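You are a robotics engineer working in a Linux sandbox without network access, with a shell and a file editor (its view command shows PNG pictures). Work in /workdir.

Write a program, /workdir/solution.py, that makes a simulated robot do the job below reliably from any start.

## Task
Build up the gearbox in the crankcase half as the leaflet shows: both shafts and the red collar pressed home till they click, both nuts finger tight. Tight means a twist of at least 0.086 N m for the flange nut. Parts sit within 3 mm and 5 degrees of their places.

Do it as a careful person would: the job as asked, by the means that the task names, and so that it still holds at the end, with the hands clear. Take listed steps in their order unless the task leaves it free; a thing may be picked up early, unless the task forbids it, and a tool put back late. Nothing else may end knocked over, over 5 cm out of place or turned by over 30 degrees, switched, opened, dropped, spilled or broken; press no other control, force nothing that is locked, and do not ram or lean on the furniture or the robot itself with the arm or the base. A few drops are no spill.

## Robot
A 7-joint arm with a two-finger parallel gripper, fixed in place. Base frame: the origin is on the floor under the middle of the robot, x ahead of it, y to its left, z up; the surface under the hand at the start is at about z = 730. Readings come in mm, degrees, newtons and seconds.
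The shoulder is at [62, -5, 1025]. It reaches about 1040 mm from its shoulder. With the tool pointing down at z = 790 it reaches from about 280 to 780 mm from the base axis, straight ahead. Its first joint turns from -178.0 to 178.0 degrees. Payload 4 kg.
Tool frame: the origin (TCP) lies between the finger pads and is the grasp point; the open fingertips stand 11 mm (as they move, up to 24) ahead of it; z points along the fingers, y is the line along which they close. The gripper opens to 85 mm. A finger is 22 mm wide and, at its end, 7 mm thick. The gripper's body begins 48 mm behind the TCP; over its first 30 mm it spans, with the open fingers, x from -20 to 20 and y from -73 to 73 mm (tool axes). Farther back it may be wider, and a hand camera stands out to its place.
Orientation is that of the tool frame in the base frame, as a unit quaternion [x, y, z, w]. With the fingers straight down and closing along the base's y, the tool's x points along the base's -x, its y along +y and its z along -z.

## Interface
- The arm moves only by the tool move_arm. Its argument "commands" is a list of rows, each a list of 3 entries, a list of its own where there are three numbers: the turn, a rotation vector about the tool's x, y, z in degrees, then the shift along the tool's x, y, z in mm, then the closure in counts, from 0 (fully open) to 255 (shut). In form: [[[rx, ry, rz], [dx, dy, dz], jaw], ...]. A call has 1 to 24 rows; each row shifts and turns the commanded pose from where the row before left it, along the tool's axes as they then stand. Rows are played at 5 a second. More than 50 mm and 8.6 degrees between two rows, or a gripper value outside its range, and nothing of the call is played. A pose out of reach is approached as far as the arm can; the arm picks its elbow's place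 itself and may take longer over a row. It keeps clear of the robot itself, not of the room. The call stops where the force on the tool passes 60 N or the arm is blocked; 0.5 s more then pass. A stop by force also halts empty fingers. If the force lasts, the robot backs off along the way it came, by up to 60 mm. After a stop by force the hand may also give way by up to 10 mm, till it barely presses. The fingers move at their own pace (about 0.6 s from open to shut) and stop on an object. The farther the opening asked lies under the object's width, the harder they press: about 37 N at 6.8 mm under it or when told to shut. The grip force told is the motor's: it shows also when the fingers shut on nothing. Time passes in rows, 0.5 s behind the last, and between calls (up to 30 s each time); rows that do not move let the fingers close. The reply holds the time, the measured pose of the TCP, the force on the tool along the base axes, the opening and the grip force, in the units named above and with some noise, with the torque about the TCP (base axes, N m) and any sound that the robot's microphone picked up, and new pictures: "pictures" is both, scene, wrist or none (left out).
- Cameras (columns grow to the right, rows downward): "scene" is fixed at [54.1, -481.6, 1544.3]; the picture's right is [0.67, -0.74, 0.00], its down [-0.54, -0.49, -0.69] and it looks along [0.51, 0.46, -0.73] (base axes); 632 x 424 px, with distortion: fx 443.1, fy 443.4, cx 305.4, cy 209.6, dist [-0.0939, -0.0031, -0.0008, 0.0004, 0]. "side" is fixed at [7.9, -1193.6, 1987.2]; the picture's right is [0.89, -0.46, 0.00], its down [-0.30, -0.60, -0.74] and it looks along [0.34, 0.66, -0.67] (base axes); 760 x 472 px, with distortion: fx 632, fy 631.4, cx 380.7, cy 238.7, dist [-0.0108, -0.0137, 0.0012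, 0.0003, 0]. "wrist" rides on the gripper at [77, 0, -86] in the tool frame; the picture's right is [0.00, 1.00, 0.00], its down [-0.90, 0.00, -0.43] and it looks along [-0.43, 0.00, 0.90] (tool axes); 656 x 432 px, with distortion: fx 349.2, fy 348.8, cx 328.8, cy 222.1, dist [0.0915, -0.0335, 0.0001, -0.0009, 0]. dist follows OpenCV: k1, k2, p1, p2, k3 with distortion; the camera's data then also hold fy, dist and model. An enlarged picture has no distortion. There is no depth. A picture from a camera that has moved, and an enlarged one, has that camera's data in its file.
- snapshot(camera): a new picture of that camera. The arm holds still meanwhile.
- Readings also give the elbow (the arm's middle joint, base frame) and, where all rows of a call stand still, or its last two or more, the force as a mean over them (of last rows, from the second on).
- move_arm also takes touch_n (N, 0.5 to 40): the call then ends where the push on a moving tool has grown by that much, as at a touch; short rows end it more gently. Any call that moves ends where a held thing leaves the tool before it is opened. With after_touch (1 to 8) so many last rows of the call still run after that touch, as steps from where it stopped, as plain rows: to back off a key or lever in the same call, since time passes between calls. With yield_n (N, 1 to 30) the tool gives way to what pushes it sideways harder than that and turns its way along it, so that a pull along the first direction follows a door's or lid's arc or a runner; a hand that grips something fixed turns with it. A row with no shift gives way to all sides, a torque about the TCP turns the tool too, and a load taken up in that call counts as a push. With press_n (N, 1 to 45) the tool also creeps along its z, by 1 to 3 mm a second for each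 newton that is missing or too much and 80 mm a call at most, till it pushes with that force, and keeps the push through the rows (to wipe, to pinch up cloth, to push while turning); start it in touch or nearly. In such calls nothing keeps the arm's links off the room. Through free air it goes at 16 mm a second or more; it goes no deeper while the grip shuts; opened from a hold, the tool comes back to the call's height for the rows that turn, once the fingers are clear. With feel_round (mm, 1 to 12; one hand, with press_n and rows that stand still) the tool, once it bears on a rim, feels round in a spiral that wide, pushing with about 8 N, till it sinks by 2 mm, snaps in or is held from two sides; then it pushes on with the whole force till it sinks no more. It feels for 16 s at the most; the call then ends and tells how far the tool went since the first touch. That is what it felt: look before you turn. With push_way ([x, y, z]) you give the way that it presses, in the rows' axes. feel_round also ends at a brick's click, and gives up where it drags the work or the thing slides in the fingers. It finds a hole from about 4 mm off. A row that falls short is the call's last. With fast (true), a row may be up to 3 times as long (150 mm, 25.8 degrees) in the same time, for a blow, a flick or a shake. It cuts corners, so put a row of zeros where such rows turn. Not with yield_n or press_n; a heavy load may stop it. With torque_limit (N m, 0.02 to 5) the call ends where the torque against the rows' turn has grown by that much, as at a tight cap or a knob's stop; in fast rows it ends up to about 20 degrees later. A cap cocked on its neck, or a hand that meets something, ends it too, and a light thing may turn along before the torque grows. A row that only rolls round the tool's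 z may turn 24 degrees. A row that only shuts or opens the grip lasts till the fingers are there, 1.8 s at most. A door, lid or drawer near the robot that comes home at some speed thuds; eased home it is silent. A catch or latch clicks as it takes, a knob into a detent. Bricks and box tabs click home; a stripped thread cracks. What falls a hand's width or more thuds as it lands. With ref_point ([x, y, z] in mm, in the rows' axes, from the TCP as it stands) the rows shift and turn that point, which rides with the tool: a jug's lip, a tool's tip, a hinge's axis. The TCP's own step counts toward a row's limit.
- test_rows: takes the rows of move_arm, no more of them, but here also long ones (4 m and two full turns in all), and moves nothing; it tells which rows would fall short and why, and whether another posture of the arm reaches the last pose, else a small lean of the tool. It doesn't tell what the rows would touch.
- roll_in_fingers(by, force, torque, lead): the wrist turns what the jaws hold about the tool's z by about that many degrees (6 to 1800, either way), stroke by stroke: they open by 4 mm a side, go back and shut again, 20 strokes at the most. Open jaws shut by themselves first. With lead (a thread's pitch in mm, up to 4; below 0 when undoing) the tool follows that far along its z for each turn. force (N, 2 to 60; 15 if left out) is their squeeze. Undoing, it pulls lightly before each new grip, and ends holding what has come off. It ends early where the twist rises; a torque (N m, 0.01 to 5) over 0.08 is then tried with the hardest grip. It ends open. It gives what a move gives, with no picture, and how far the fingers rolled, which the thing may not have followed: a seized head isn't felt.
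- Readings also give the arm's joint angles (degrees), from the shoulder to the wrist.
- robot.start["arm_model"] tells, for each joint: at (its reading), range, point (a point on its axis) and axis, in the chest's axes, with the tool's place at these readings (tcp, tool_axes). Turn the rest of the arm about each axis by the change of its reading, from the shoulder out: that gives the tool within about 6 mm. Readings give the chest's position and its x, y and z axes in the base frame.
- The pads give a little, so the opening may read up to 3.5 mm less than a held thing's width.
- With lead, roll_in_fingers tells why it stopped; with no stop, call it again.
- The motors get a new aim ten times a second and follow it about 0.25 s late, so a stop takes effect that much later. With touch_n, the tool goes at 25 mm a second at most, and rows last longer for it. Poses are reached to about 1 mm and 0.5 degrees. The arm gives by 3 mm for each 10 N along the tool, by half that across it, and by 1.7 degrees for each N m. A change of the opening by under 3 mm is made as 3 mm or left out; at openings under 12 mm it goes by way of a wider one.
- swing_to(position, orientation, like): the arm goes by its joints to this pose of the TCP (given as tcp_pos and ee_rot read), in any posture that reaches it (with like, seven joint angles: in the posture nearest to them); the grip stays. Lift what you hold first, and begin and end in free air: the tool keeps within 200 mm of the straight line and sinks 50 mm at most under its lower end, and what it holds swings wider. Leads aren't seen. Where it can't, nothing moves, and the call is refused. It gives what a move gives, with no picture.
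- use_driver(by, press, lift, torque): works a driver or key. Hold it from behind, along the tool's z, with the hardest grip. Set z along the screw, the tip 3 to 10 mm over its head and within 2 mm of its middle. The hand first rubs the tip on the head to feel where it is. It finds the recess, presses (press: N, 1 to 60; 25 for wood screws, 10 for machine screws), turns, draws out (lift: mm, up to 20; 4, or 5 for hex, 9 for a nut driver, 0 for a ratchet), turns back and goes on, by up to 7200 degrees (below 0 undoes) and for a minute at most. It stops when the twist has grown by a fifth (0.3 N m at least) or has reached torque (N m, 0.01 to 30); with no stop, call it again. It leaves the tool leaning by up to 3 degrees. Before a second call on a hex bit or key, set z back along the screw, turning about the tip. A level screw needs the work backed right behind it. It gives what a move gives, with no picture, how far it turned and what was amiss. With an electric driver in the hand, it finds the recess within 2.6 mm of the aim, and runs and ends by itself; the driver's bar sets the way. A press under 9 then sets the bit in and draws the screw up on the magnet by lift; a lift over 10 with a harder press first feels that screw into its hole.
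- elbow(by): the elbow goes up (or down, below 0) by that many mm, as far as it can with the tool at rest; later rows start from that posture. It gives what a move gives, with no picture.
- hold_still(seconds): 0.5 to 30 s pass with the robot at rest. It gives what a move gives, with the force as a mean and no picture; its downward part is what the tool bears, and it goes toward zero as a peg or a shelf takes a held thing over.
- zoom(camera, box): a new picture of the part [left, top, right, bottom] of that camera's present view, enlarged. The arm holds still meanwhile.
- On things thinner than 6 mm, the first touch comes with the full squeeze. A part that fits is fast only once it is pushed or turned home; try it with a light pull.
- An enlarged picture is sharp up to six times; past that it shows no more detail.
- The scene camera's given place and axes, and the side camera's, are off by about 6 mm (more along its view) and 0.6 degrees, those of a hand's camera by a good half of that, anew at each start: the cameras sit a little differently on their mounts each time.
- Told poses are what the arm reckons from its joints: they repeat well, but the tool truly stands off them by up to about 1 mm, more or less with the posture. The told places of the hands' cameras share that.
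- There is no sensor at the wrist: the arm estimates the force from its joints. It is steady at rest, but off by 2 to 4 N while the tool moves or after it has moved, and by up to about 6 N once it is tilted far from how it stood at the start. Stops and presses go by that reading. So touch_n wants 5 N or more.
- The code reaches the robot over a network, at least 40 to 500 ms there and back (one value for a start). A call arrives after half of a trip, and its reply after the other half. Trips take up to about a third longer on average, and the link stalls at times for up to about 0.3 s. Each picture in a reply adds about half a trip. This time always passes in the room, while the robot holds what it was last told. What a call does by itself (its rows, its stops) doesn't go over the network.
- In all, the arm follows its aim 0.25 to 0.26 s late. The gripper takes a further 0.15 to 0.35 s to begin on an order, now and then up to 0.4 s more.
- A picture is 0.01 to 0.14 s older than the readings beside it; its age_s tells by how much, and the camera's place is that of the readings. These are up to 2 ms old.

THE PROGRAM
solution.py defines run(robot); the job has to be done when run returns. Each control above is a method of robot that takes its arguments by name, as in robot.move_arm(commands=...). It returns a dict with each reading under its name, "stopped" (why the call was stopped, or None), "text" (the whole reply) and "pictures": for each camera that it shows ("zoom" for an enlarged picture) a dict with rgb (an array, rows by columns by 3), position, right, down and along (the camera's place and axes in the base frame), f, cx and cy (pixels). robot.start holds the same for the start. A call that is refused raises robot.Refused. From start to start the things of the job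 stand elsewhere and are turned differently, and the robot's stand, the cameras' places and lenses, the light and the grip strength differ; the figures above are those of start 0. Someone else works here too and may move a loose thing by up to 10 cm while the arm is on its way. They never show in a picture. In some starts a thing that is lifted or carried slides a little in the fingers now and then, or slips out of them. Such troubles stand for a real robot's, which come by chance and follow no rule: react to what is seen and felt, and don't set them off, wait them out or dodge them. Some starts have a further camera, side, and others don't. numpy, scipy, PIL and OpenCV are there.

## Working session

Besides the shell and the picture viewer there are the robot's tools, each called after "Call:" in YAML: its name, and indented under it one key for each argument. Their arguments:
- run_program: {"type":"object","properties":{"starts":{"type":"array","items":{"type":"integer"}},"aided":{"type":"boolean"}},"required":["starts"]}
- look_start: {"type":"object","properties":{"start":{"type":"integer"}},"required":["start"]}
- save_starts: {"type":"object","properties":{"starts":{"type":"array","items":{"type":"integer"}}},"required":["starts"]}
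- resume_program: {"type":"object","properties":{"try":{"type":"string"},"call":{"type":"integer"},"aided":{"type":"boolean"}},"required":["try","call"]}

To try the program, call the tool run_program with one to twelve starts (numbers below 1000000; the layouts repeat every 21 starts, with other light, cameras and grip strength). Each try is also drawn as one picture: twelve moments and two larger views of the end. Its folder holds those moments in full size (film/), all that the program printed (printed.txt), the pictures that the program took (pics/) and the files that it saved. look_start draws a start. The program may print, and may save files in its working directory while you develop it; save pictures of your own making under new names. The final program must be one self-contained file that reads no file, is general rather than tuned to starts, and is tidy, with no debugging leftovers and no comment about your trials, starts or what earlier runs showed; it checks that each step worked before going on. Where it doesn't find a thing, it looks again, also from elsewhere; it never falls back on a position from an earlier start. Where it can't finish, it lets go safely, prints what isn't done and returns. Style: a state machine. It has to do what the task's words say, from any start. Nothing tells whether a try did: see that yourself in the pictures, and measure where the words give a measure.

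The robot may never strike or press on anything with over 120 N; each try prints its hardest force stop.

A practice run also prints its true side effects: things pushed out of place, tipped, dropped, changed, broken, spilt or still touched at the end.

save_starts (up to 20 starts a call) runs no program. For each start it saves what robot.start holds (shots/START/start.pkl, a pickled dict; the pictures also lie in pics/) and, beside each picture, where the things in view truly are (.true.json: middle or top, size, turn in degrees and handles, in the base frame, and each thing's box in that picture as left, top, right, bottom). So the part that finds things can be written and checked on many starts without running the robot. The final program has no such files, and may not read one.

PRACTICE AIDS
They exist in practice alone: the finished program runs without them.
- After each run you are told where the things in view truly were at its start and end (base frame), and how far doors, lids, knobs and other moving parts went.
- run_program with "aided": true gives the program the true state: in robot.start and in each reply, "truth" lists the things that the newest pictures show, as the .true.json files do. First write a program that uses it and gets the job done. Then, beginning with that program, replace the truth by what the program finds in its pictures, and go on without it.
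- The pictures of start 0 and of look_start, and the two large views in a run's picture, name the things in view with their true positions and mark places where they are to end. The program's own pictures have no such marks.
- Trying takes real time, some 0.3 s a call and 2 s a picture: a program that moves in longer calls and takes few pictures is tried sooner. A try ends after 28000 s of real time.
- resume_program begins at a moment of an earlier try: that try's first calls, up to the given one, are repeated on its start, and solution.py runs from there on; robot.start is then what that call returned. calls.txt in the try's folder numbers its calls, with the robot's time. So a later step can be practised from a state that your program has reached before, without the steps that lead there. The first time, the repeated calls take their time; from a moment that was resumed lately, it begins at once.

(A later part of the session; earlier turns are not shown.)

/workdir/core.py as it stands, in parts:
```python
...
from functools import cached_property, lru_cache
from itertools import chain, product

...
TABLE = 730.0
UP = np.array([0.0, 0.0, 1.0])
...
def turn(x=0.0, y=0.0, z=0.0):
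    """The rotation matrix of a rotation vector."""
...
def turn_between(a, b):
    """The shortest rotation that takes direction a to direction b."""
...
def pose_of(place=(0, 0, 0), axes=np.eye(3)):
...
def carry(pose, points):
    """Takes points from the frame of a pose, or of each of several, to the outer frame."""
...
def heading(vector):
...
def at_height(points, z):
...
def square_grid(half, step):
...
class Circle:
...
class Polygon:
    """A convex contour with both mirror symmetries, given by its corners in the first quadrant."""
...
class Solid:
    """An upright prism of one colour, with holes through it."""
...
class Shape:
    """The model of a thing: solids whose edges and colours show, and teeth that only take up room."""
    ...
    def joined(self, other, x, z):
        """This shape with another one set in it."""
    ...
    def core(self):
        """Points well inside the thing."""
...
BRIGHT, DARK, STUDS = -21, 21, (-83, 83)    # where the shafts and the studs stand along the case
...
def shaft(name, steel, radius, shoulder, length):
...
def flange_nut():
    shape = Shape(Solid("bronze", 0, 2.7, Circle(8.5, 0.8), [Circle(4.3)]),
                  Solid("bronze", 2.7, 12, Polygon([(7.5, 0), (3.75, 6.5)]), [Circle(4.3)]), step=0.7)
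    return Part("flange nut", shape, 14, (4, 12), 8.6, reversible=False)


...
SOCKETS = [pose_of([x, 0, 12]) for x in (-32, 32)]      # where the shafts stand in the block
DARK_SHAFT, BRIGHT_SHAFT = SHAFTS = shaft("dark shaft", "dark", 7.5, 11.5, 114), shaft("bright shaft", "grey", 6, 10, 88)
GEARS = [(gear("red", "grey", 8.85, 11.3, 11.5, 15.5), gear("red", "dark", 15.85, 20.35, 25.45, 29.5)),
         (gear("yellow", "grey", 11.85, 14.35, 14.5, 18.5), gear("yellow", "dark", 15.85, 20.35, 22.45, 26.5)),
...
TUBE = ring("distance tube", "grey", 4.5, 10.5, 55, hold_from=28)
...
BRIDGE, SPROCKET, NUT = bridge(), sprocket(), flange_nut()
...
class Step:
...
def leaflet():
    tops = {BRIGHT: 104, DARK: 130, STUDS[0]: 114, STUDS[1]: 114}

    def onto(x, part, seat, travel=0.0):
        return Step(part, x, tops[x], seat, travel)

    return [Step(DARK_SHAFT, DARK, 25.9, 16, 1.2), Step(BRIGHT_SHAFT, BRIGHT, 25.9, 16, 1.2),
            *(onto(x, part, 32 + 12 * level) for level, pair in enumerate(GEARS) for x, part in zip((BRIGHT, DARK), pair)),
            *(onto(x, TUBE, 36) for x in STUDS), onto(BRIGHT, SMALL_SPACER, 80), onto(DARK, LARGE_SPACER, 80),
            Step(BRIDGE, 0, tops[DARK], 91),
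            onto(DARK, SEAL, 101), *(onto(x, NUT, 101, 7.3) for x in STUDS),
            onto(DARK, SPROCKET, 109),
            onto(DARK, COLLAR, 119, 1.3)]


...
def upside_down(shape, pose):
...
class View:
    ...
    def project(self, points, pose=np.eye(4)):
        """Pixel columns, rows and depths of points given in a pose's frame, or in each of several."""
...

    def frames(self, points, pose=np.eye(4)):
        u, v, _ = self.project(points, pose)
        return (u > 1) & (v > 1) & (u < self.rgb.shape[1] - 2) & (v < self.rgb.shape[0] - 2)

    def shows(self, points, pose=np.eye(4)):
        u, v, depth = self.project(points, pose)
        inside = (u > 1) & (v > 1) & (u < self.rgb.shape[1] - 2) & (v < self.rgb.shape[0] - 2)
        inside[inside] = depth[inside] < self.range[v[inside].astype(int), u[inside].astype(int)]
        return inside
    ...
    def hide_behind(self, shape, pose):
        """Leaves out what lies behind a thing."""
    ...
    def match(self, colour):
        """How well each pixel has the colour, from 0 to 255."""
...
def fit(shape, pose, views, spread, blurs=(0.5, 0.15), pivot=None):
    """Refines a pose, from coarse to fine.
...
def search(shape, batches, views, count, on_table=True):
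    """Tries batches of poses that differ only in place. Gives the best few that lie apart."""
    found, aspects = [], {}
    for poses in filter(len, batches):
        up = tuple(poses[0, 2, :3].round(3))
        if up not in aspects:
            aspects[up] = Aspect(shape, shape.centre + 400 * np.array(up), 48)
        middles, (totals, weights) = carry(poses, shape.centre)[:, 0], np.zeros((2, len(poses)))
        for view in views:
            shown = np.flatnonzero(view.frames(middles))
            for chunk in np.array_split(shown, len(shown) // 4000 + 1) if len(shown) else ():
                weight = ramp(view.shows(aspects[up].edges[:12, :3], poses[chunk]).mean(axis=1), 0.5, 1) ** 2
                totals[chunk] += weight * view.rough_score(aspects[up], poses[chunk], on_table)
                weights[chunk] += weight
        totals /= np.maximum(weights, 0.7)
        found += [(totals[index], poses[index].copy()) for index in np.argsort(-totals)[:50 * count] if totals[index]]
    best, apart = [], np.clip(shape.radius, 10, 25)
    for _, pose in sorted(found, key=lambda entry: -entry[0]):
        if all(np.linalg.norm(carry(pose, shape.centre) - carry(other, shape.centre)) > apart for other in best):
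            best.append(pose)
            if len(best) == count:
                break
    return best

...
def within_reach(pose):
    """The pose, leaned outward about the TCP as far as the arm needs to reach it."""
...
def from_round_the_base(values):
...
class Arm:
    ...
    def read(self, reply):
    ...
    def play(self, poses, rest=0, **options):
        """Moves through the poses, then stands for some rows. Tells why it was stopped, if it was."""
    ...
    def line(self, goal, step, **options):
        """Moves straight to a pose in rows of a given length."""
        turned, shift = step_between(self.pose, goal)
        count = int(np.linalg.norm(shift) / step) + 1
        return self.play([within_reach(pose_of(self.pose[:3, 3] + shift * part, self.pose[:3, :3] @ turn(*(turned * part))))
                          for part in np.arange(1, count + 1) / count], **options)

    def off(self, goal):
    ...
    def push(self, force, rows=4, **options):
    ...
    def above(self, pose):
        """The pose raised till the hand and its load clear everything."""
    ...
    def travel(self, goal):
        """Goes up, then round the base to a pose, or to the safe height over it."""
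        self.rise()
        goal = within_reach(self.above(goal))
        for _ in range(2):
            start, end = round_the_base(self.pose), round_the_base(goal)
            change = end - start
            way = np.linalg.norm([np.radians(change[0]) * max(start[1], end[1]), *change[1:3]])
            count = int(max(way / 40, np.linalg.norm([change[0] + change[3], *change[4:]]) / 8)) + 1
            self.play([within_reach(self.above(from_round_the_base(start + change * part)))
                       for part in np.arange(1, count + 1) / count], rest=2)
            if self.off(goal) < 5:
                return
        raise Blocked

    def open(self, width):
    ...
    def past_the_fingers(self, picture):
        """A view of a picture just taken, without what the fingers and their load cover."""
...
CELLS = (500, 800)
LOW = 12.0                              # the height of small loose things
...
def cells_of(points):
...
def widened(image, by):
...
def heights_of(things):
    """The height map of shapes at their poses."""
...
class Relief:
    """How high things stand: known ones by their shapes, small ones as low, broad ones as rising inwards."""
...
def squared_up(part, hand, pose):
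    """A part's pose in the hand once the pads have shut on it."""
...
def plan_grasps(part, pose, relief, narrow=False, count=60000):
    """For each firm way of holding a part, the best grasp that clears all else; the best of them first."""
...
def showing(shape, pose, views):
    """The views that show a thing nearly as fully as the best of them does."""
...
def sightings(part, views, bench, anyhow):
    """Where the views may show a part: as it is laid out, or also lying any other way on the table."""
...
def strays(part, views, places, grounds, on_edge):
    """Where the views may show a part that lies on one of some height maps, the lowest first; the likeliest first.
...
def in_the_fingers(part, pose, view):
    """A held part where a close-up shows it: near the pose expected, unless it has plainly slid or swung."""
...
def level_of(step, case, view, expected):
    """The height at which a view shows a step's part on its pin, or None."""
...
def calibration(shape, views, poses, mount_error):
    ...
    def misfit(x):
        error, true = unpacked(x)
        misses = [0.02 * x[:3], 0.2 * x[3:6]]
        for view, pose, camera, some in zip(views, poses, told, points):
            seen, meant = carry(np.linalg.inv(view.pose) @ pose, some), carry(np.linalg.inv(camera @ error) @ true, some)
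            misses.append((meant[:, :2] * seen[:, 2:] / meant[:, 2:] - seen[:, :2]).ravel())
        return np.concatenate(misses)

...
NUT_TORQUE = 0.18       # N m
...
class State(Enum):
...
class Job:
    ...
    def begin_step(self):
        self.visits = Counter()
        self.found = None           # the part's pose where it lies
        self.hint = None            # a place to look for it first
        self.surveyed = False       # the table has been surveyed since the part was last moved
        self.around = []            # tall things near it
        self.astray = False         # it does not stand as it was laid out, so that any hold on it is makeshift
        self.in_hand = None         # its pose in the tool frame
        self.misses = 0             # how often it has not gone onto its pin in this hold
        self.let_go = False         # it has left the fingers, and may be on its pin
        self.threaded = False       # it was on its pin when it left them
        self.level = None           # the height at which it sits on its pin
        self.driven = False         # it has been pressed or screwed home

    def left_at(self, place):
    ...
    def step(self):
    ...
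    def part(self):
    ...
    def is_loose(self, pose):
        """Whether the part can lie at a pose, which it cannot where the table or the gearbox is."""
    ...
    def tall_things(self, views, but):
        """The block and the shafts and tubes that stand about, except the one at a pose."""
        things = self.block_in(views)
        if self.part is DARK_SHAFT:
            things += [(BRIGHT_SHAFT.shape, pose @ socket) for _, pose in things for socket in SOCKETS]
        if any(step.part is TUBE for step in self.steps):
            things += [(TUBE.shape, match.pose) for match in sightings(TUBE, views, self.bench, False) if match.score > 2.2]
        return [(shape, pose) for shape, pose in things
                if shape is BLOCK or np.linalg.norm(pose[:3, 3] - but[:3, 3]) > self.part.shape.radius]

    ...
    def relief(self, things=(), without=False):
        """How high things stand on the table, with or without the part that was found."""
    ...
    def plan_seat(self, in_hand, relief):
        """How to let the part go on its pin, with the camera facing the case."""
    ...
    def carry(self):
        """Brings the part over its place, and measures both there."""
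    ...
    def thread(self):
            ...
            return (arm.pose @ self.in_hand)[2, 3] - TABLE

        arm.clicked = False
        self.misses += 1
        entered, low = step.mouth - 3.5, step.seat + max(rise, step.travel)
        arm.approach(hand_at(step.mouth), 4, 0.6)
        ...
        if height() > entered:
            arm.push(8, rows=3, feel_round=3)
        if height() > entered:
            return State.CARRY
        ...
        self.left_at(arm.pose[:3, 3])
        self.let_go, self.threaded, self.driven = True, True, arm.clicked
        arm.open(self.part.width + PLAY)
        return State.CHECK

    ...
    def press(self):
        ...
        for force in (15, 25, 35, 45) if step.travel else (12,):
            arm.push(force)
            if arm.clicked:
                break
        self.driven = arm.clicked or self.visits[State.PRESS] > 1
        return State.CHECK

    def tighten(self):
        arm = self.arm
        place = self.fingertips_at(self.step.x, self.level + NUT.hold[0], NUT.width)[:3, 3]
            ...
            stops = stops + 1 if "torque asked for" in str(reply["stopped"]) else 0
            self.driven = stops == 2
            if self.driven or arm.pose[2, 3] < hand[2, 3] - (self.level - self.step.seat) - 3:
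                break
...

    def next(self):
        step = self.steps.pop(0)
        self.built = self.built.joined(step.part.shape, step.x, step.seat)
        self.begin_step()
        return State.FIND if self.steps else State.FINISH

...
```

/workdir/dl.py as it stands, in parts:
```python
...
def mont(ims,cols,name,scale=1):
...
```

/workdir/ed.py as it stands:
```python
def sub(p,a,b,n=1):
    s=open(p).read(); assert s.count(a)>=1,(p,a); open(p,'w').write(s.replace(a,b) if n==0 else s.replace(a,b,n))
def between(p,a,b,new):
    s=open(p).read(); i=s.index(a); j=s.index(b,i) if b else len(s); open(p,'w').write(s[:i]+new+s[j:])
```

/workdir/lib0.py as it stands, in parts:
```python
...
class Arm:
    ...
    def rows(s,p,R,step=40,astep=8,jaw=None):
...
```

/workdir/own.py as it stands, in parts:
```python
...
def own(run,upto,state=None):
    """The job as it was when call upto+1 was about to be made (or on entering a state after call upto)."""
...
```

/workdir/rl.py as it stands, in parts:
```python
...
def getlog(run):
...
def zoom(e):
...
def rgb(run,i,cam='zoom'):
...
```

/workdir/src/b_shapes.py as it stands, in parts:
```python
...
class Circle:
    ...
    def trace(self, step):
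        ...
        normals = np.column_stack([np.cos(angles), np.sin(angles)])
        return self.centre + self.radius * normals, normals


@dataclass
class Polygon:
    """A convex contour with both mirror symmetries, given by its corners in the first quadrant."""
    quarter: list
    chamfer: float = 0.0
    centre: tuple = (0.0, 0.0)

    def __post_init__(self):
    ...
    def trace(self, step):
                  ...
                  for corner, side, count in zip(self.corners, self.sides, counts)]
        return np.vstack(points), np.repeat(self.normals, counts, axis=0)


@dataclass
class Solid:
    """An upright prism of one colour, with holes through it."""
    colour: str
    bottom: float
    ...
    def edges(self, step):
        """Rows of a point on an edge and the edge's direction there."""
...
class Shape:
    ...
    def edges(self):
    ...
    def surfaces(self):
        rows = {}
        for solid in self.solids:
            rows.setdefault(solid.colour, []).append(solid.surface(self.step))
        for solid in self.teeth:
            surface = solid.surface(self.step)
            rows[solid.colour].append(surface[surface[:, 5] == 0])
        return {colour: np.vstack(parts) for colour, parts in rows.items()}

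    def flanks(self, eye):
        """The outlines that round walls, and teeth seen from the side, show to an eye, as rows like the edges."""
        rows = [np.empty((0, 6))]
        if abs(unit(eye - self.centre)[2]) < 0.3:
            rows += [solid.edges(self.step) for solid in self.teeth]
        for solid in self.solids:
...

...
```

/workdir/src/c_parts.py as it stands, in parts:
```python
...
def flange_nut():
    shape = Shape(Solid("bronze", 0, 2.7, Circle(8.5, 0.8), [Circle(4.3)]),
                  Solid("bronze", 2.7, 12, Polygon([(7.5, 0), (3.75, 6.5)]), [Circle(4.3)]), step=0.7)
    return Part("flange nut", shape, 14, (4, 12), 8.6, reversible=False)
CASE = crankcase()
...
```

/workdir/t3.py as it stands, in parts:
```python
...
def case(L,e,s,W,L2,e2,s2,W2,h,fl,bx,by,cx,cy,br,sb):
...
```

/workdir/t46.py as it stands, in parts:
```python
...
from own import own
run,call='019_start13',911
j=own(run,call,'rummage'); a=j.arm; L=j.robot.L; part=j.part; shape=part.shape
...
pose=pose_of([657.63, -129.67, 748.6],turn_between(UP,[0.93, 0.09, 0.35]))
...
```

View /workdir/my/a.png

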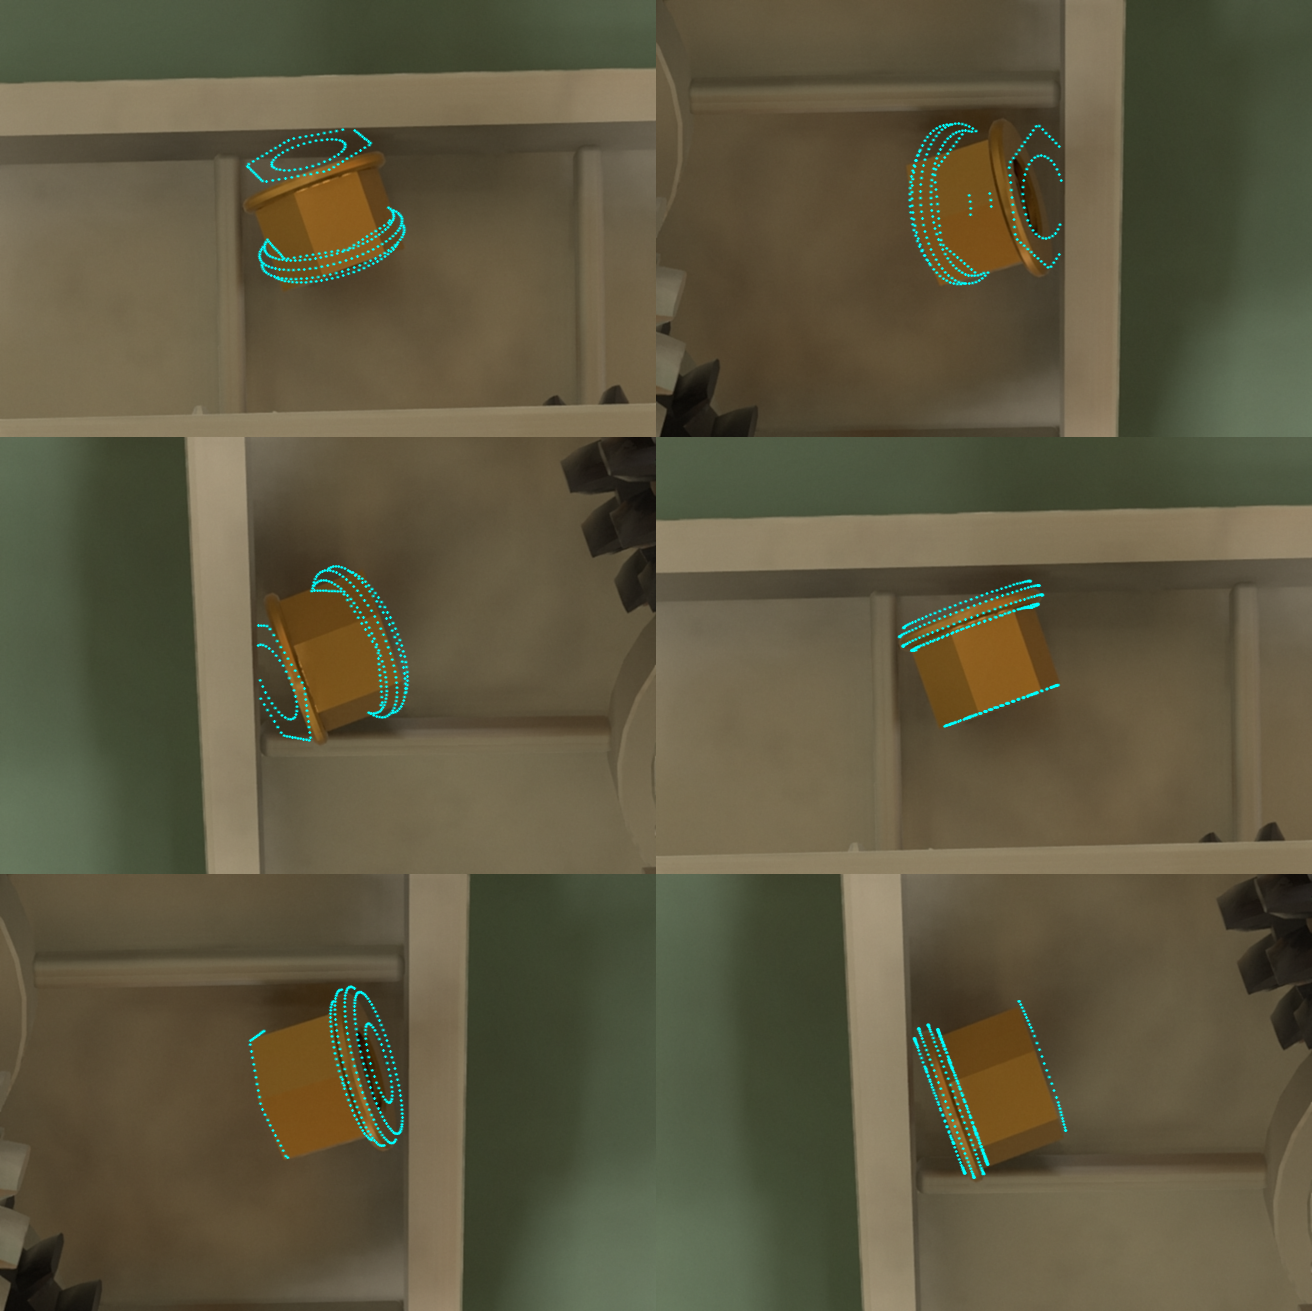

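```bash
cd /workdir && cat >> t46.py <<'E'
best=m.pose
for b,t,c in ((0,2.7,0.8),(0.6,2.7,0.6),(1.2,2.7,0.5),(1.2,2.7,0),(1.0,2.3,0.4),(0.7,2.2,0.4),(0.7,2.2,0),(0,1.5,0.4),(0,2,0.4),(1.5,2.9,0.4)):
    s=Shape(Solid("bronze", b, t, Circle(8.5, c), [Circle(4.3)]),Solid("bronze", t, 12, Polygon([(7.5, 0), (3.75, 6.5)]), [Circle(4.3)]), step=0.7)
    m=fit(s,best,sv,[.5,.5,.5,2,2,8],(0.4,0.15)); print(b,t,c,round(m.edges,2),m.pose[:3,2:].T.round(2).tolist())
mont([v.rgb[90:330,180:480] for v in sv],3,'a',2)
E
python3 t46.py
```

```text
[913, 915, 918, 920, 922, 925, 927]
0.4702823758125305 0.9545850663497722 [[0.88, 0.06, 0.48], [659.14, -128.94, 748.81]]
0.7982728878657023 1.0 [[-0.98, -0.13, -0.13], [668.77, -128.29, 751.33]]
0 2.7 0.8 0.8 [[-0.98, -0.12, -0.13], [668.78, -128.46, 751.41]]
0.6 2.7 0.6 0.77 [[-0.99, -0.12, -0.12], [668.81, -128.42, 751.64]]
1.2 2.7 0.5 0.91 [[-0.99, -0.13, -0.11], [668.98, -128.42, 751.49]]
1.2 2.7 0 0.83 [[-0.99, -0.12, -0.11], [668.99, -128.44, 751.36]]
1.0 2.3 0.4 0.96 [[-0.99, -0.12, -0.1], [668.87, -128.27, 751.89]]
0.7 2.2 0.4 0.93 [[-0.99, -0.12, -0.12], [668.62, -128.33, 751.95]]
0.7 2.2 0 0.93 [[-0.99, -0.12, -0.1], [668.8, -128.29, 751.84]]
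0 1.5 0.4 0.83 [[-0.98, -0.13, -0.14], [668.62, -128.46, 751.28]]
0 2 0.4 0.81 [[-0.98, -0.14, -0.15], [668.68, -128.24, 751.5]]
1.5 2.9 0.4 0.8 [[-0.99, -0.12, -0.13], [668.86, -128.52, 751.54]]
```

View /workdir/my/a.png

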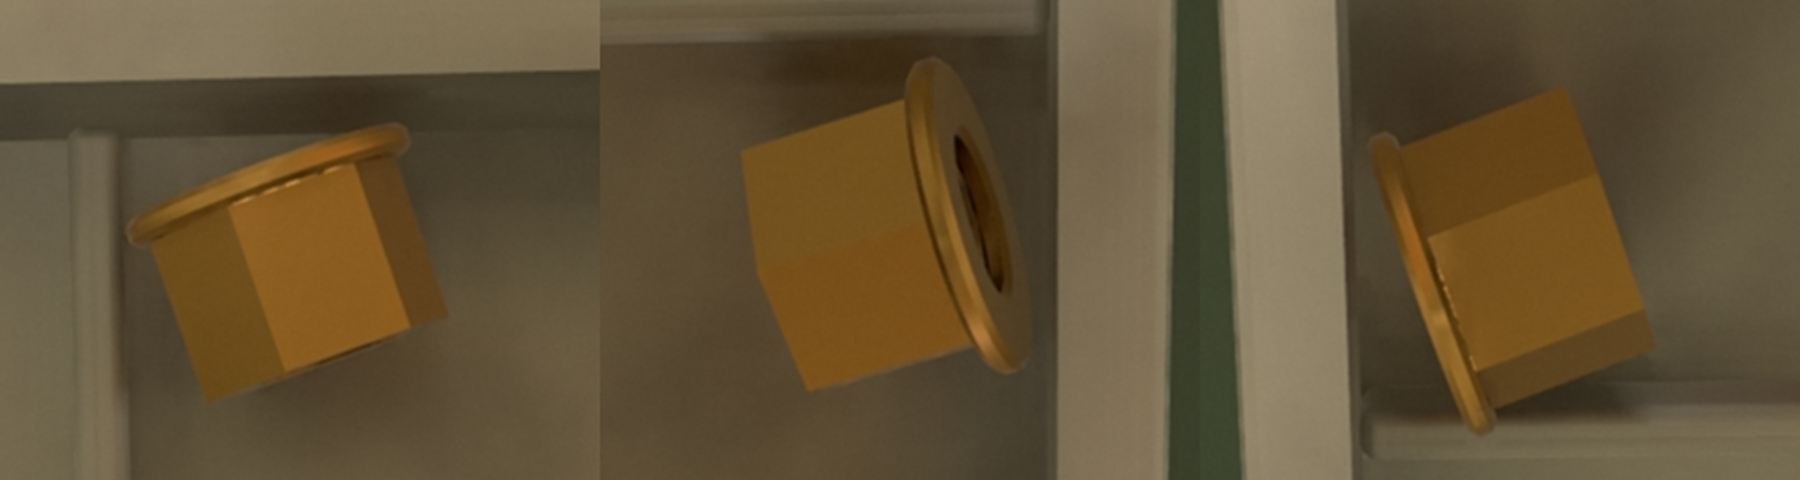

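```bash
cd /workdir && python3 - <<'E'
from ed import *
sub('src/b_shapes.py','''        for solid in self.solids:
            wall = solid.outline
            if isinstance(wall, Circle) and solid.top - solid.bottom > 7:
                towards = eye[:2] - wall.centre
                if np.linalg.norm(towards) > 2 * wall.radius:
                    spread = np.degrees(np.arccos(wall.radius / np.linalg.norm(towards)))
                    levels = np.arange(solid.bottom + 1, solid.top - 1, self.step)
                    for side in (-spread, spread):
                        xy = wall.centre + wall.radius * turn(z=heading(towards) + side)[:2, 0]
                        rows.append([[*xy, level, *UP] for level in levels])
        return np.vstack(rows)
''','''        for solid in self.solids:
            if solid.top - solid.bottom > 7:
                levels = np.arange(solid.bottom + 1, solid.top - 1, self.step)
                rows += [[[*xy, level, *UP] for level in levels] for xy in solid.outline.flanks(eye[:2])]
        return np.vstack(rows)
''')
sub('src/b_shapes.py','''"""The outlines that round walls, and teeth seen from the side, show to an eye, as rows like the edges."""''','''"""The outlines that walls, and teeth seen from the side, show to an eye, as rows like the edges."""''')
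sub('src/b_shapes.py','''        return self.centre + self.radius * normals, normals
''','''        return self.centre + self.radius * normals, normals

    def flanks(self, eye):
        """Where an eye's lines of sight graze the contour."""
        towards = eye - self.centre
        if np.linalg.norm(towards) < 2 * self.radius:
            return []
        spread = np.degrees(np.arccos(self.radius / np.linalg.norm(towards)))
        return [self.centre + self.radius * turn(z=heading(towards) + side)[:2, 0] for side in (-spread, spread)]
''')
sub('src/b_shapes.py','''        return np.vstack(points), np.repeat(self.normals, counts, axis=0)
''','''        return np.vstack(points), np.repeat(self.normals, counts, axis=0)

    def flanks(self, eye):
        """The corners between the sides that face an eye and those that do not."""
        facing = np.sum((eye - self.corners) * self.normals, axis=1) > 0
        return self.corners[facing != np.roll(facing, 1)]
''')
E
python3 mk.py; cat > t47.py <<'E'
from rl import *
from own import own
def nut(b,t,h): return Shape(Solid("bronze", b, t, Circle(8.5, 0.4), [Circle(4.3)]),Solid("bronze", t, h, Polygon([(7.5, 0), (3.75, 6.5)]), [Circle(4.3)]), step=0.7)
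V={'old':NUT.shape,'1-2.3-12':nut(1,2.3,12),'0-1.3-11':nut(0,1.3,11),'.5-1.8-11.5':nut(.5,1.8,11.5)}
run,call='019_start13',911
j=own(run,call,'rummage'); a=j.arm; L=j.robot.L; d=getlog(run)
def view(i):
    k=max(k for k in range(i) if L[k][0]!='zoom'); a.read(L[k][2]); return a.view(zoom(L[i]))
last={}
for n in d['notes']:
    if n[1]=='fit' and n[2]=='flange nut' and 812<n[0]<869 and (n[0] not in last or n[3]>last[n[0]][3]): last[n[0]]=n
ims=[]
for i,n in last.items():
    v=view(i); held=n[6][2,3]>800
    print(i,held,round(n[3],2),end=': ')
    for k,s in V.items():
        m=fit(s,n[6],[v],[.7,.7,1.2*held,0,0,10],(0.4,0.15)); print(k,round(m.edges,2),(m.pose-n[6])[:3,3].round(1),end=' | ')
    print()
for i in (852,868):
    v=view(i).hide_behind(j.built,j.case); st=leaflet()[16]
    for k,s in V.items():
        st2=replace(st,part=replace(NUT,shape=s)); print(i,k,level_of(st2,j.case,v,True)-st.seat)
zs=[920,922,925]; sv=[view(i).hide_behind(j.built,j.case) for i in zs]
pose=pose_of([657.63, -129.67, 748.6],turn_between(UP,[0.93, 0.09, 0.35]))
for k,s in V.items():
    print(k,[round(fit(s,p,sv,[1.5,1.5,1.5,6,6,20],(1,0.4,0.15)).edges,2) for p in (pose,upside_down(s,pose))])
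E
python3 t47.py
```

```text
815 False 1.07: old 1.09 [0. 0. 0.] | 1-2.3-12 1.29 [-0. -0.  0.] | 0-1.3-11 1.28 [-0.2 -0.1  0. ] | .5-1.8-11.5 1.29 [-0.1 -0.   0. ] | 
834 False 1.19: old 1.16 [ 0. -0.  0.] | 1-2.3-12 1.29 [-0. -0.  0.] | 0-1.3-11 1.3 [-0.3 -0.4  0. ] | .5-1.8-11.5 1.29 [-0.2 -0.2  0. ] | 
843 True 1.03: old 1.03 [ 0.   0.1 -0.3] | 1-2.3-12 0.97 [-0.   0.8 -1.1] | 0-1.3-11 1.0 [-0.   1.1 -0.3] | .5-1.8-11.5 0.99 [-0.   1.  -0.7] | 
852 old 6.25
852 1-2.3-12 6.5
852 0-1.3-11 7.75
852 .5-1.8-11.5 7.25
868 old -0.75
868 1-2.3-12 -0.5
868 0-1.3-11 0.5
868 .5-1.8-11.5 0.0
old [np.float64(0.48), np.float64(0.55)]
1-2.3-12 [np.float64(0.64), np.float64(0.76)]
0-1.3-11 [np.float64(0.64), np.float64(0.77)]
.5-1.8-11.5 [np.float64(0.64), np.float64(0.77)]
```

```bash
cd /workdir && ls runs | grep -E '^01[6-9]' | tr '\n' ' '; cat > t47.py <<'E'
from rl import *
from own import own
import core
def nut(b,t,h): return Shape(Solid("bronze", b, t, Circle(8.5, 0.4), [Circle(4.3)]),Solid("bronze", t, h, Polygon([(7.5, 0), (3.75, 6.5)]), [Circle(4.3)]), step=0.7)
pf=Polygon.flanks
V={'old':(NUT.shape,0),'1-2.3-12':(nut(1,2.3,12),0),'0-1.3-11':(nut(0,1.3,11),0),'11+fl':(nut(0,1.3,11),1),'11.5+fl':(nut(0,1.8,11.5),1)}
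R={k:[] for k in V}
for run in sys.argv[1:]:
    d=getlog(run); N=d['notes']
    carr=[n[0] for n in N if n[1]=='state' and n[2]=='thread' and n[3]=='flange nut']
    if not carr: continue
    c=[n[0] for n in N if n[1]=='state' and n[2]=='find'][0]
    j=own(run,c,'find'); a=j.arm; L=j.robot.L
    def view(i):
        k=max(k for k in range(i) if L[k][0]!='zoom'); a.read(L[k][2]); return a.view(zoom(L[i]))
    for i in carr:
        n=[n for n in N if n[0]==i and n[1]=='fit' and n[2]=='flange nut']
        if not n: continue
        n=n[0]; v=view(i); print(run,i,end=': ')
        for k,(s,fl) in V.items():
            Polygon.flanks=pf if fl else (lambda self,eye: [])
            m=in_the_fingers(NUT if k=='old' else replace(NUT,shape=s),n[5],v) if k=='old' else fit(s,n[5],[v],[1.2,0.7,1.2,0,0.6,20],(0.7,0.3,0.15),UP*8)
            dd=a.pose[:3,:3].T@(m.pose-n[5])[:3,3]; R[k].append([m.edges,*dd]); print(round(m.edges,2),dd.round(1),end=' | ')
        print([str(L[k][2].get('stopped'))[17:30] for k in range(i+1,i+7) if 'feel_round' in L[k][1]])
for k,r in R.items(): print(k,np.median(r,0),np.std(r,0))
E
timeout 570 python3 t47.py $(ls runs | grep -E '^017' | head -12) 019_start13 2>&1 | grep -v -E '^end|slipped'
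```

```text
016_start11 016_start2 016_start4 016_start6 016_start7 016_start9 017_start1 017_start13 017_start14 017_start15 017_start16 017_start17 017_start18 017_start19 017_start3 017_start4 017_start7 017_start8 018_start16 018_start3 018_start4 019_start13 019_start16 019_start7 017_start1 565: 0.96 [0.6 0.5 0.9] | 1.12 [0.3 0.6 0.9] | 1.11 [0.1 0.6 0.4] | 1.0 [0.1 0.5 0.3] | 0.99 [0.  0.5 0.8] | []
017_start1 602: 0.86 [0.3 0.8 1.1] | 0.98 [0.5 1.  0.7] | 1.0 [0.2 1.  0.4] | 0.97 [0.1 1.  0.4] | 0.95 [0.2 1.  0.7] | []
017_start13 529: 0.83 [ 0.1 -0.7  0.1] | 0.87 [-0.2 -0.7  0.2] | 0.89 [-0.5 -0.7 -0.3] | 0.95 [-0.7 -0.6 -0.1] | 0.95 [-0.6 -0.6  0.2] | [' it sank and ']
017_start13 574: 1.03 [0.4 0.  0.3] | 1.17 [0.2 0.1 0.7] | 1.13 [-0.   0.1  0. ] | 1.08 [-0.2  0.1  0.2] | 1.14 [-0.2  0.1  0.6] | []
Traceback (most recent call last):
  File "/workdir/t47.py", line 9, in <module>
    d=getlog(run); N=d['notes']
  File "/workdir/rl.py", line 8, in getlog
    d=pickle.load(open(f'runs/{run}/log.pkl','rb'))
                  ~~~~^^^^^^^^^^^^^^^^^^^^^^^^^^^^
FileNotFoundError: [Errno 2] No such file or directory: 'runs/017_start14/log.pkl'
```

```bash
cd /workdir && timeout 570 python3 t47.py 017_start15 017_start16 017_start17 017_start19 017_start3 017_start4 017_start7 017_start8 019_start13 2>&1 | grep -v -E '^end|slipped'
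```

```text
017_start15 487: 1.02 [ 0.  -0.9  0.3] | 1.19 [-0.2 -0.9  0.5] | 1.19 [-0.5 -0.9 -0.2] | 1.13 [-0.5 -0.9 -0.1] | 1.1 [-0.5 -0.9  0.3] | []
017_start15 530: 1.05 [-0.2 -1.   0.3] | 1.24 [-0.1 -1.   0.1] | 1.25 [-0.6 -1.  -0.6] | 1.2 [-0.6 -1.  -0.5] | 1.16 [-0.7 -1.   0.1] | []
017_start3 599: 0.97 [-1.2 -0.4 -1.2] | 1.04 [-1.1 -0.4 -1.2] | 0.99 [-1.4 -0.4 -1.7] | 0.97 [-1.6 -0.4 -1.5] | 1.04 [-1.5 -0.4 -1.2] | []
017_start8 499: 1.07 [-0.7 -1.6 -0.2] | 1.18 [-0.7 -1.5 -0.4] | 1.18 [-1.  -1.6 -0.9] | 1.11 [-1.  -1.6 -0.9] | 1.05 [-1.1 -1.6 -0.3] | []
017_start8 543: 0.95 [ 1.1 -1.4  0.8] | 1.05 [ 1.1 -1.5  0.7] | 1.06 [ 1.  -1.5  0.4] | 1.01 [ 0.9 -1.4  0.5] | 1.0 [ 1.  -1.4  0.7] | []
019_start13 843: 1.02 [ 0.3 -0.2  0.5] | 1.17 [ 0.1 -0.2  0.7] | 1.14 [-0.4 -0.2  0.3] | 1.09 [-0.5 -0.2  0.4] | 1.12 [-0.4 -0.2  0.7] | []
old [ 1.02 -0.1  -0.96  0.29] [0.04 0.71 0.48 0.66]
1-2.3-12 [ 1.17 -0.16 -0.95  0.27] [0.07 0.69 0.49 0.69]
0-1.3-11 [ 1.16 -0.51 -0.94 -0.36] [0.09 0.74 0.51 0.74]
11+fl [ 1.1  -0.55 -0.93 -0.29] [0.08 0.76 0.49 0.72]
11.5+fl [ 1.08 -0.58 -0.93  0.21] [0.05 0.77 0.49 0.66]
```

```bash
cd /workdir && python3 - <<'E'
from ed import *
sub('src/c_parts.py','''Solid("bronze", 0, 2.7, Circle(8.5, 0.8), [Circle(4.3)]),
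                  Solid("bronze", 2.7, 12,''','''Solid("bronze", 1, 2.3, Circle(8.5, 0.4), [Circle(4.3)]),
                  Solid("bronze", 2.3, 12,''')
E
python3 mk.py; cat > t46.py <<'E'
from rl import *
from own import own
run,call='019_start13',911
j=own(run,call,'rummage'); a=j.arm; L=j.robot.L; part=j.part; shape=part.shape
def view(i):
    k=max(k for k in range(i) if L[k][0]!='zoom'); a.read(L[k][2]); return a.past_the_fingers(zoom(L[i])).hide_behind(j.built,j.case)
close=[view(i) for i in (920,922,925)]; views=[view(i) for i in (913,915,918)]
pf=Polygon.flanks
half=120+shape.radius; spot=j.case[:3,3]
places = at_height(square_grid(half, 3) + spot[:2], TABLE); places = places[widened(j.bench.taken, 10)[cells_of(places)] > 0]
grounds = [heights_of([(thing, j.case)]) for thing in (CASE, j.built)]; grounds.append(np.maximum(grounds[-1], LOW * j.bench.taken))
for fl in (0,1):
    Polygon.flanks=pf if fl else (lambda self,eye: [])
    ms=[m for m in strays(part,views,places,grounds,False) if m.edges>0.65 and j.is_loose(m.pose)]
    for m in ms[:2]:
        print(fl,m.edges,m.colours,m.pose[:3,2:].T.round(2).tolist()); pose=m.pose
        sv=showing(shape,pose,close)
        for p in (pose,upside_down(shape,pose)):
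          for bl in ((1,0.4,0.15),(1,0.6,0.3,0.15)):
            m=fit(shape,p,sv,[1.5,1.5,1.5,6,6,20],bl); m2=fit(shape,m.pose,sv,[1.5,1.5,1.5,6,6,20],bl); print('   ',len(sv),round(m.edges,2),round(m2.edges,2),m.pose[:3,2:].T.round(2).tolist())
E
python3 t46.py
```

```text
0 0.8650006651878357 0.9442959001782532 [[0.94, 0.1, 0.33], [657.28, -131.09, 748.19]]
    3 0.62 0.61 [[0.96, 0.1, 0.26], [656.34, -129.2, 748.38]]
    3 0.6 0.59 [[0.96, 0.11, 0.25], [656.41, -129.3, 748.54]]
    3 0.78 0.74 [[-0.98, -0.12, -0.15], [669.78, -129.0, 749.68]]
    3 0.71 0.69 [[-0.98, -0.15, -0.15], [669.92, -128.71, 749.6]]
0 0.84851935505867 0.7918597742127154 [[-0.44, 0.73, 0.52], [666.21, -130.07, 751.95]]
    3 0.44 0.47 [[-0.33, 0.77, 0.54], [665.37, -130.6, 751.47]]
    3 0.43 0.45 [[-0.33, 0.78, 0.54], [665.37, -130.6, 751.61]]
    3 0.44 0.46 [[0.49, -0.7, -0.52], [661.94, -122.52, 758.12]]
    3 0.4 0.45 [[0.5, -0.69, -0.52], [661.65, -122.77, 758.02]]
1 0.9054239392280579 0.9731431966726085 [[0.99, 0.03, 0.13], [655.47, -128.15, 750.98]]
    3 0.62 0.63 [[0.97, 0.08, 0.21], [656.29, -128.83, 749.7]]
    3 0.62 0.61 [[0.97, 0.08, 0.21], [656.25, -128.86, 749.71]]
    3 1.09 1.1 [[-0.99, -0.12, -0.09], [668.81, -128.11, 752.32]]
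    3 0.89 0.98 [[-0.99, -0.13, -0.07], [668.81, -127.73, 751.83]]
1 0.9014669060707092 0.7463992869875222 [[0.13, -0.56, -0.82], [663.54, -127.19, 758.26]]
    3 0.47 0.49 [[0.13, -0.54, -0.83], [663.61, -127.16, 758.39]]
    3 0.46 0.47 [[0.13, -0.54, -0.83], [663.64, -127.03, 758.53]]
    3 0.41 0.47 [[-0.2, 0.49, 0.84], [665.53, -131.89, 749.46]]
    3 0.4 0.46 [[-0.19, 0.49, 0.85], [665.31, -131.33, 749.09]]
```

```bash
cd /workdir && ls runs/019_start16 | head -20; sed -n '76,86p' runs/019_start16/calls.txt | cut -c1-300; awk 'length>120{print FILENAME": "FNR": "length}' src/*.py; python3 -m pyflakes core.py 2>&1 | head
```

```text
calls.txt
film
film.png
log.pkl
pics
printed.txt
solution.py
76 161.8 s zoom
77 163.9 s move_arm
78 167.5 s move_arm
79 168.7 s move_arm
80 169.9 s move_arm
81 171.1 s move_arm
82 172.3 s move_arm
83 173.5 s move_arm
84 175.8 s move_arm
85 177.4 s move_arm
86 179.1 s move_arm
src/c_parts.py: 80: 121
src/c_parts.py: 115: 123
src/e_arm.py: 164: 124
src/h_find.py: 136: 121
src/i_job.py: 272: 124
python3.13: No module named pyflakes
```

```bash
cd /workdir && python3 - <<'E'
from ed import *
sub('src/a_head.py','from itertools import chain, product','from itertools import product')
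sub('src/c_parts.py','''DARK_SHAFT, BRIGHT_SHAFT = SHAFTS = shaft("dark shaft", "dark", 7.5, 11.5, 114), shaft("bright shaft", "grey", 6, 10, 88)
''','''DARK_SHAFT, BRIGHT_SHAFT = SHAFTS = (shaft("dark shaft", "dark", 7.5, 11.5, 114),
                                     shaft("bright shaft", "grey", 6, 10, 88))
''')
sub('src/c_parts.py','''            *(onto(x, part, 32 + 12 * level) for level, pair in enumerate(GEARS) for x, part in zip((BRIGHT, DARK), pair)),
''','''            *(onto(x, part, 32 + 12 * level)
              for level, pair in enumerate(GEARS) for x, part in zip((BRIGHT, DARK), pair)),
''')
sub('src/e_arm.py','''        return self.play([within_reach(pose_of(self.pose[:3, 3] + shift * part, self.pose[:3, :3] @ turn(*(turned * part))))
                          for part in np.arange(1, count + 1) / count], **options)
''','''        place, axes = self.pose[:3, 3], self.pose[:3, :3]
        return self.play([within_reach(pose_of(place + shift * share, axes @ turn(*(turned * share))))
                          for share in np.arange(1, count + 1) / count], **options)
''')
sub('src/e_arm.py','''            self.play([within_reach(self.above(from_round_the_base(start + change * part)))
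                       for part in np.arange(1, count + 1) / count], rest=2)''','''            self.play([within_reach(self.above(from_round_the_base(start + change * share)))
                       for share in np.arange(1, count + 1) / count], rest=2)''')
sub('src/h_find.py','''            seen, meant = carry(np.linalg.inv(view.pose) @ pose, some), carry(np.linalg.inv(camera @ error) @ true, some)
''','''            seen = carry(np.linalg.inv(view.pose) @ pose, some)
            meant = carry(np.linalg.inv(camera @ error) @ true, some)
''')
sub('src/i_job.py','''            things += [(TUBE.shape, match.pose) for match in sightings(TUBE, views, self.bench, False) if match.score > 2.2]
''','''            tubes = sightings(TUBE, views, self.bench, anyhow=False)
            things += [(TUBE.shape, tube.pose) for tube in tubes if tube.score > 2.2]
''')
sub('src/d_vision.py','''    def frames(self, points, pose=np.eye(4)):
        u, v, _ = self.project(points, pose)
        return (u > 1) & (v > 1) & (u < self.rgb.shape[1] - 2) & (v < self.rgb.shape[0] - 2)

    def shows(self, points, pose=np.eye(4)):
        u, v, depth = self.project(points, pose)
        inside = (u > 1) & (v > 1) & (u < self.rgb.shape[1] - 2) & (v < self.rgb.shape[0] - 2)
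''','''    def frames(self, u, v):
        return (u > 1) & (v > 1) & (u < self.rgb.shape[1] - 2) & (v < self.rgb.shape[0] - 2)

    def shows(self, points, pose=np.eye(4)):
        u, v, depth = self.project(points, pose)
        inside = self.frames(u, v)
''')
sub('src/d_vision.py','np.flatnonzero(view.frames(middles))','np.flatnonzero(view.frames(*view.project(middles)[:2]))')
sub('src/i_job.py','''        self.driven = False         # it has been pressed or screwed home
''','''        self.driven = None          # what showed that it has been pressed or screwed home
''')
sub('src/i_job.py','''        self.let_go, self.threaded, self.driven = True, True, arm.clicked
''','''        self.let_go, self.threaded, self.driven = True, True, "it clicked" if arm.clicked else None
''')
sub('src/i_job.py','''            arm.push(force)
            if arm.clicked:
                break
        self.driven = arm.clicked or self.visits[State.PRESS] > 1
        return State.CHECK
''','''            arm.push(force)
            if arm.clicked:
                self.driven = "it clicked"
                return State.CHECK
        if step.travel and self.visits[State.PRESS] > 2:
            self.driven = "it goes no deeper, but no click was heard"
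        return State.CHECK
''')
sub('src/i_job.py','''            self.driven = stops == 2
''','''            self.driven = f"it bears a twist of {NUT_TORQUE} N m" if stops == 2 else None
''')
sub('src/i_job.py','''        step = self.steps.pop(0)
''','''        step = self.steps.pop(0)
        print(f"The {step.part.name} is in place" + (f": {self.driven}." if self.driven else "."))
''')
E
python3 mk.py dev_trace.py dev_log.py && python3 - <<'E'
import re
t=open('/workdir/core.py').read()
import ast
names=set()
for n in ast.walk(ast.parse(t)):
    if isinstance(n,(ast.FunctionDef,ast.ClassDef)): names.add(n.name)
    elif isinstance(n,ast.Name) and isinstance(n.ctx,ast.Store): names.add(n.id)
    elif isinstance(n,ast.Attribute) and isinstance(n.ctx,ast.Store): names.add(n.attr)
    elif isinstance(n,ast.alias): names.add(n.asname or n.name)
print([n for n in names if len(re.findall(r'\b'+n+r'\b',t))<2])
E
cat > t48.py <<'E'
from rl import *
from own import own
# every part has a plan on its pin when held upright as picked from the table
j=own('019_start13',29,'find'); j.built=CASE; L=leaflet()
for k,s in enumerate(L):
    j.steps=L[k:]; p=s.part
    pose=pose_of([520,250,TABLE+12*(p in SHAFTS)],turn(z=0)); rel=Relief(np.zeros(CELLS,bool),[])
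    g=plan_grasps(p,pose,rel)[0]; r=j.plan_seat(squared_up(p,g.hand,g.pose),j.relief())
    print(p.name,r and (round(float(r.rise),1),round(float(r.cost),1)),end='; ')
    j.built=j.built.joined(p.shape,s.x,s.seat)
E
python3 t48.py
```

```text
['__post_init__', 'mesh', 'find', 'unblock', 'rummage', 'pick', 'check', 'tighten', 'rake', 'calibrate', 'thread', 'find_case', 'press', 'drag', 'finish']
dark shaft (0.0, 0.5); bright shaft (0.0, 0.5); red ringed bright gear (0.9, 1.3); red ringed dark gear (30.9, 3.6); yellow ringed bright gear (0.0, 0.5); yellow ringed dark gear (18.0, 2.3); green ringed bright gear (0.0, 0.5); green ringed dark gear (5.1, 1.1); blue ringed bright gear (0.0, 0.5); blue ringed dark gear (0.0, 1.3); distance tube (0.0, 1.5); distance tube (0.0, 3.4); small spacer (0.0, 3.0); large spacer (0.0, 3.0); bearing bridge (0.0, 0.8); oil seal (0.0, 1.2); flange nut (0.0, 3.3); flange nut (0.0, 3.4); front sprocket (0.0, 0.5); red collar (0.0, 3.0); 
```

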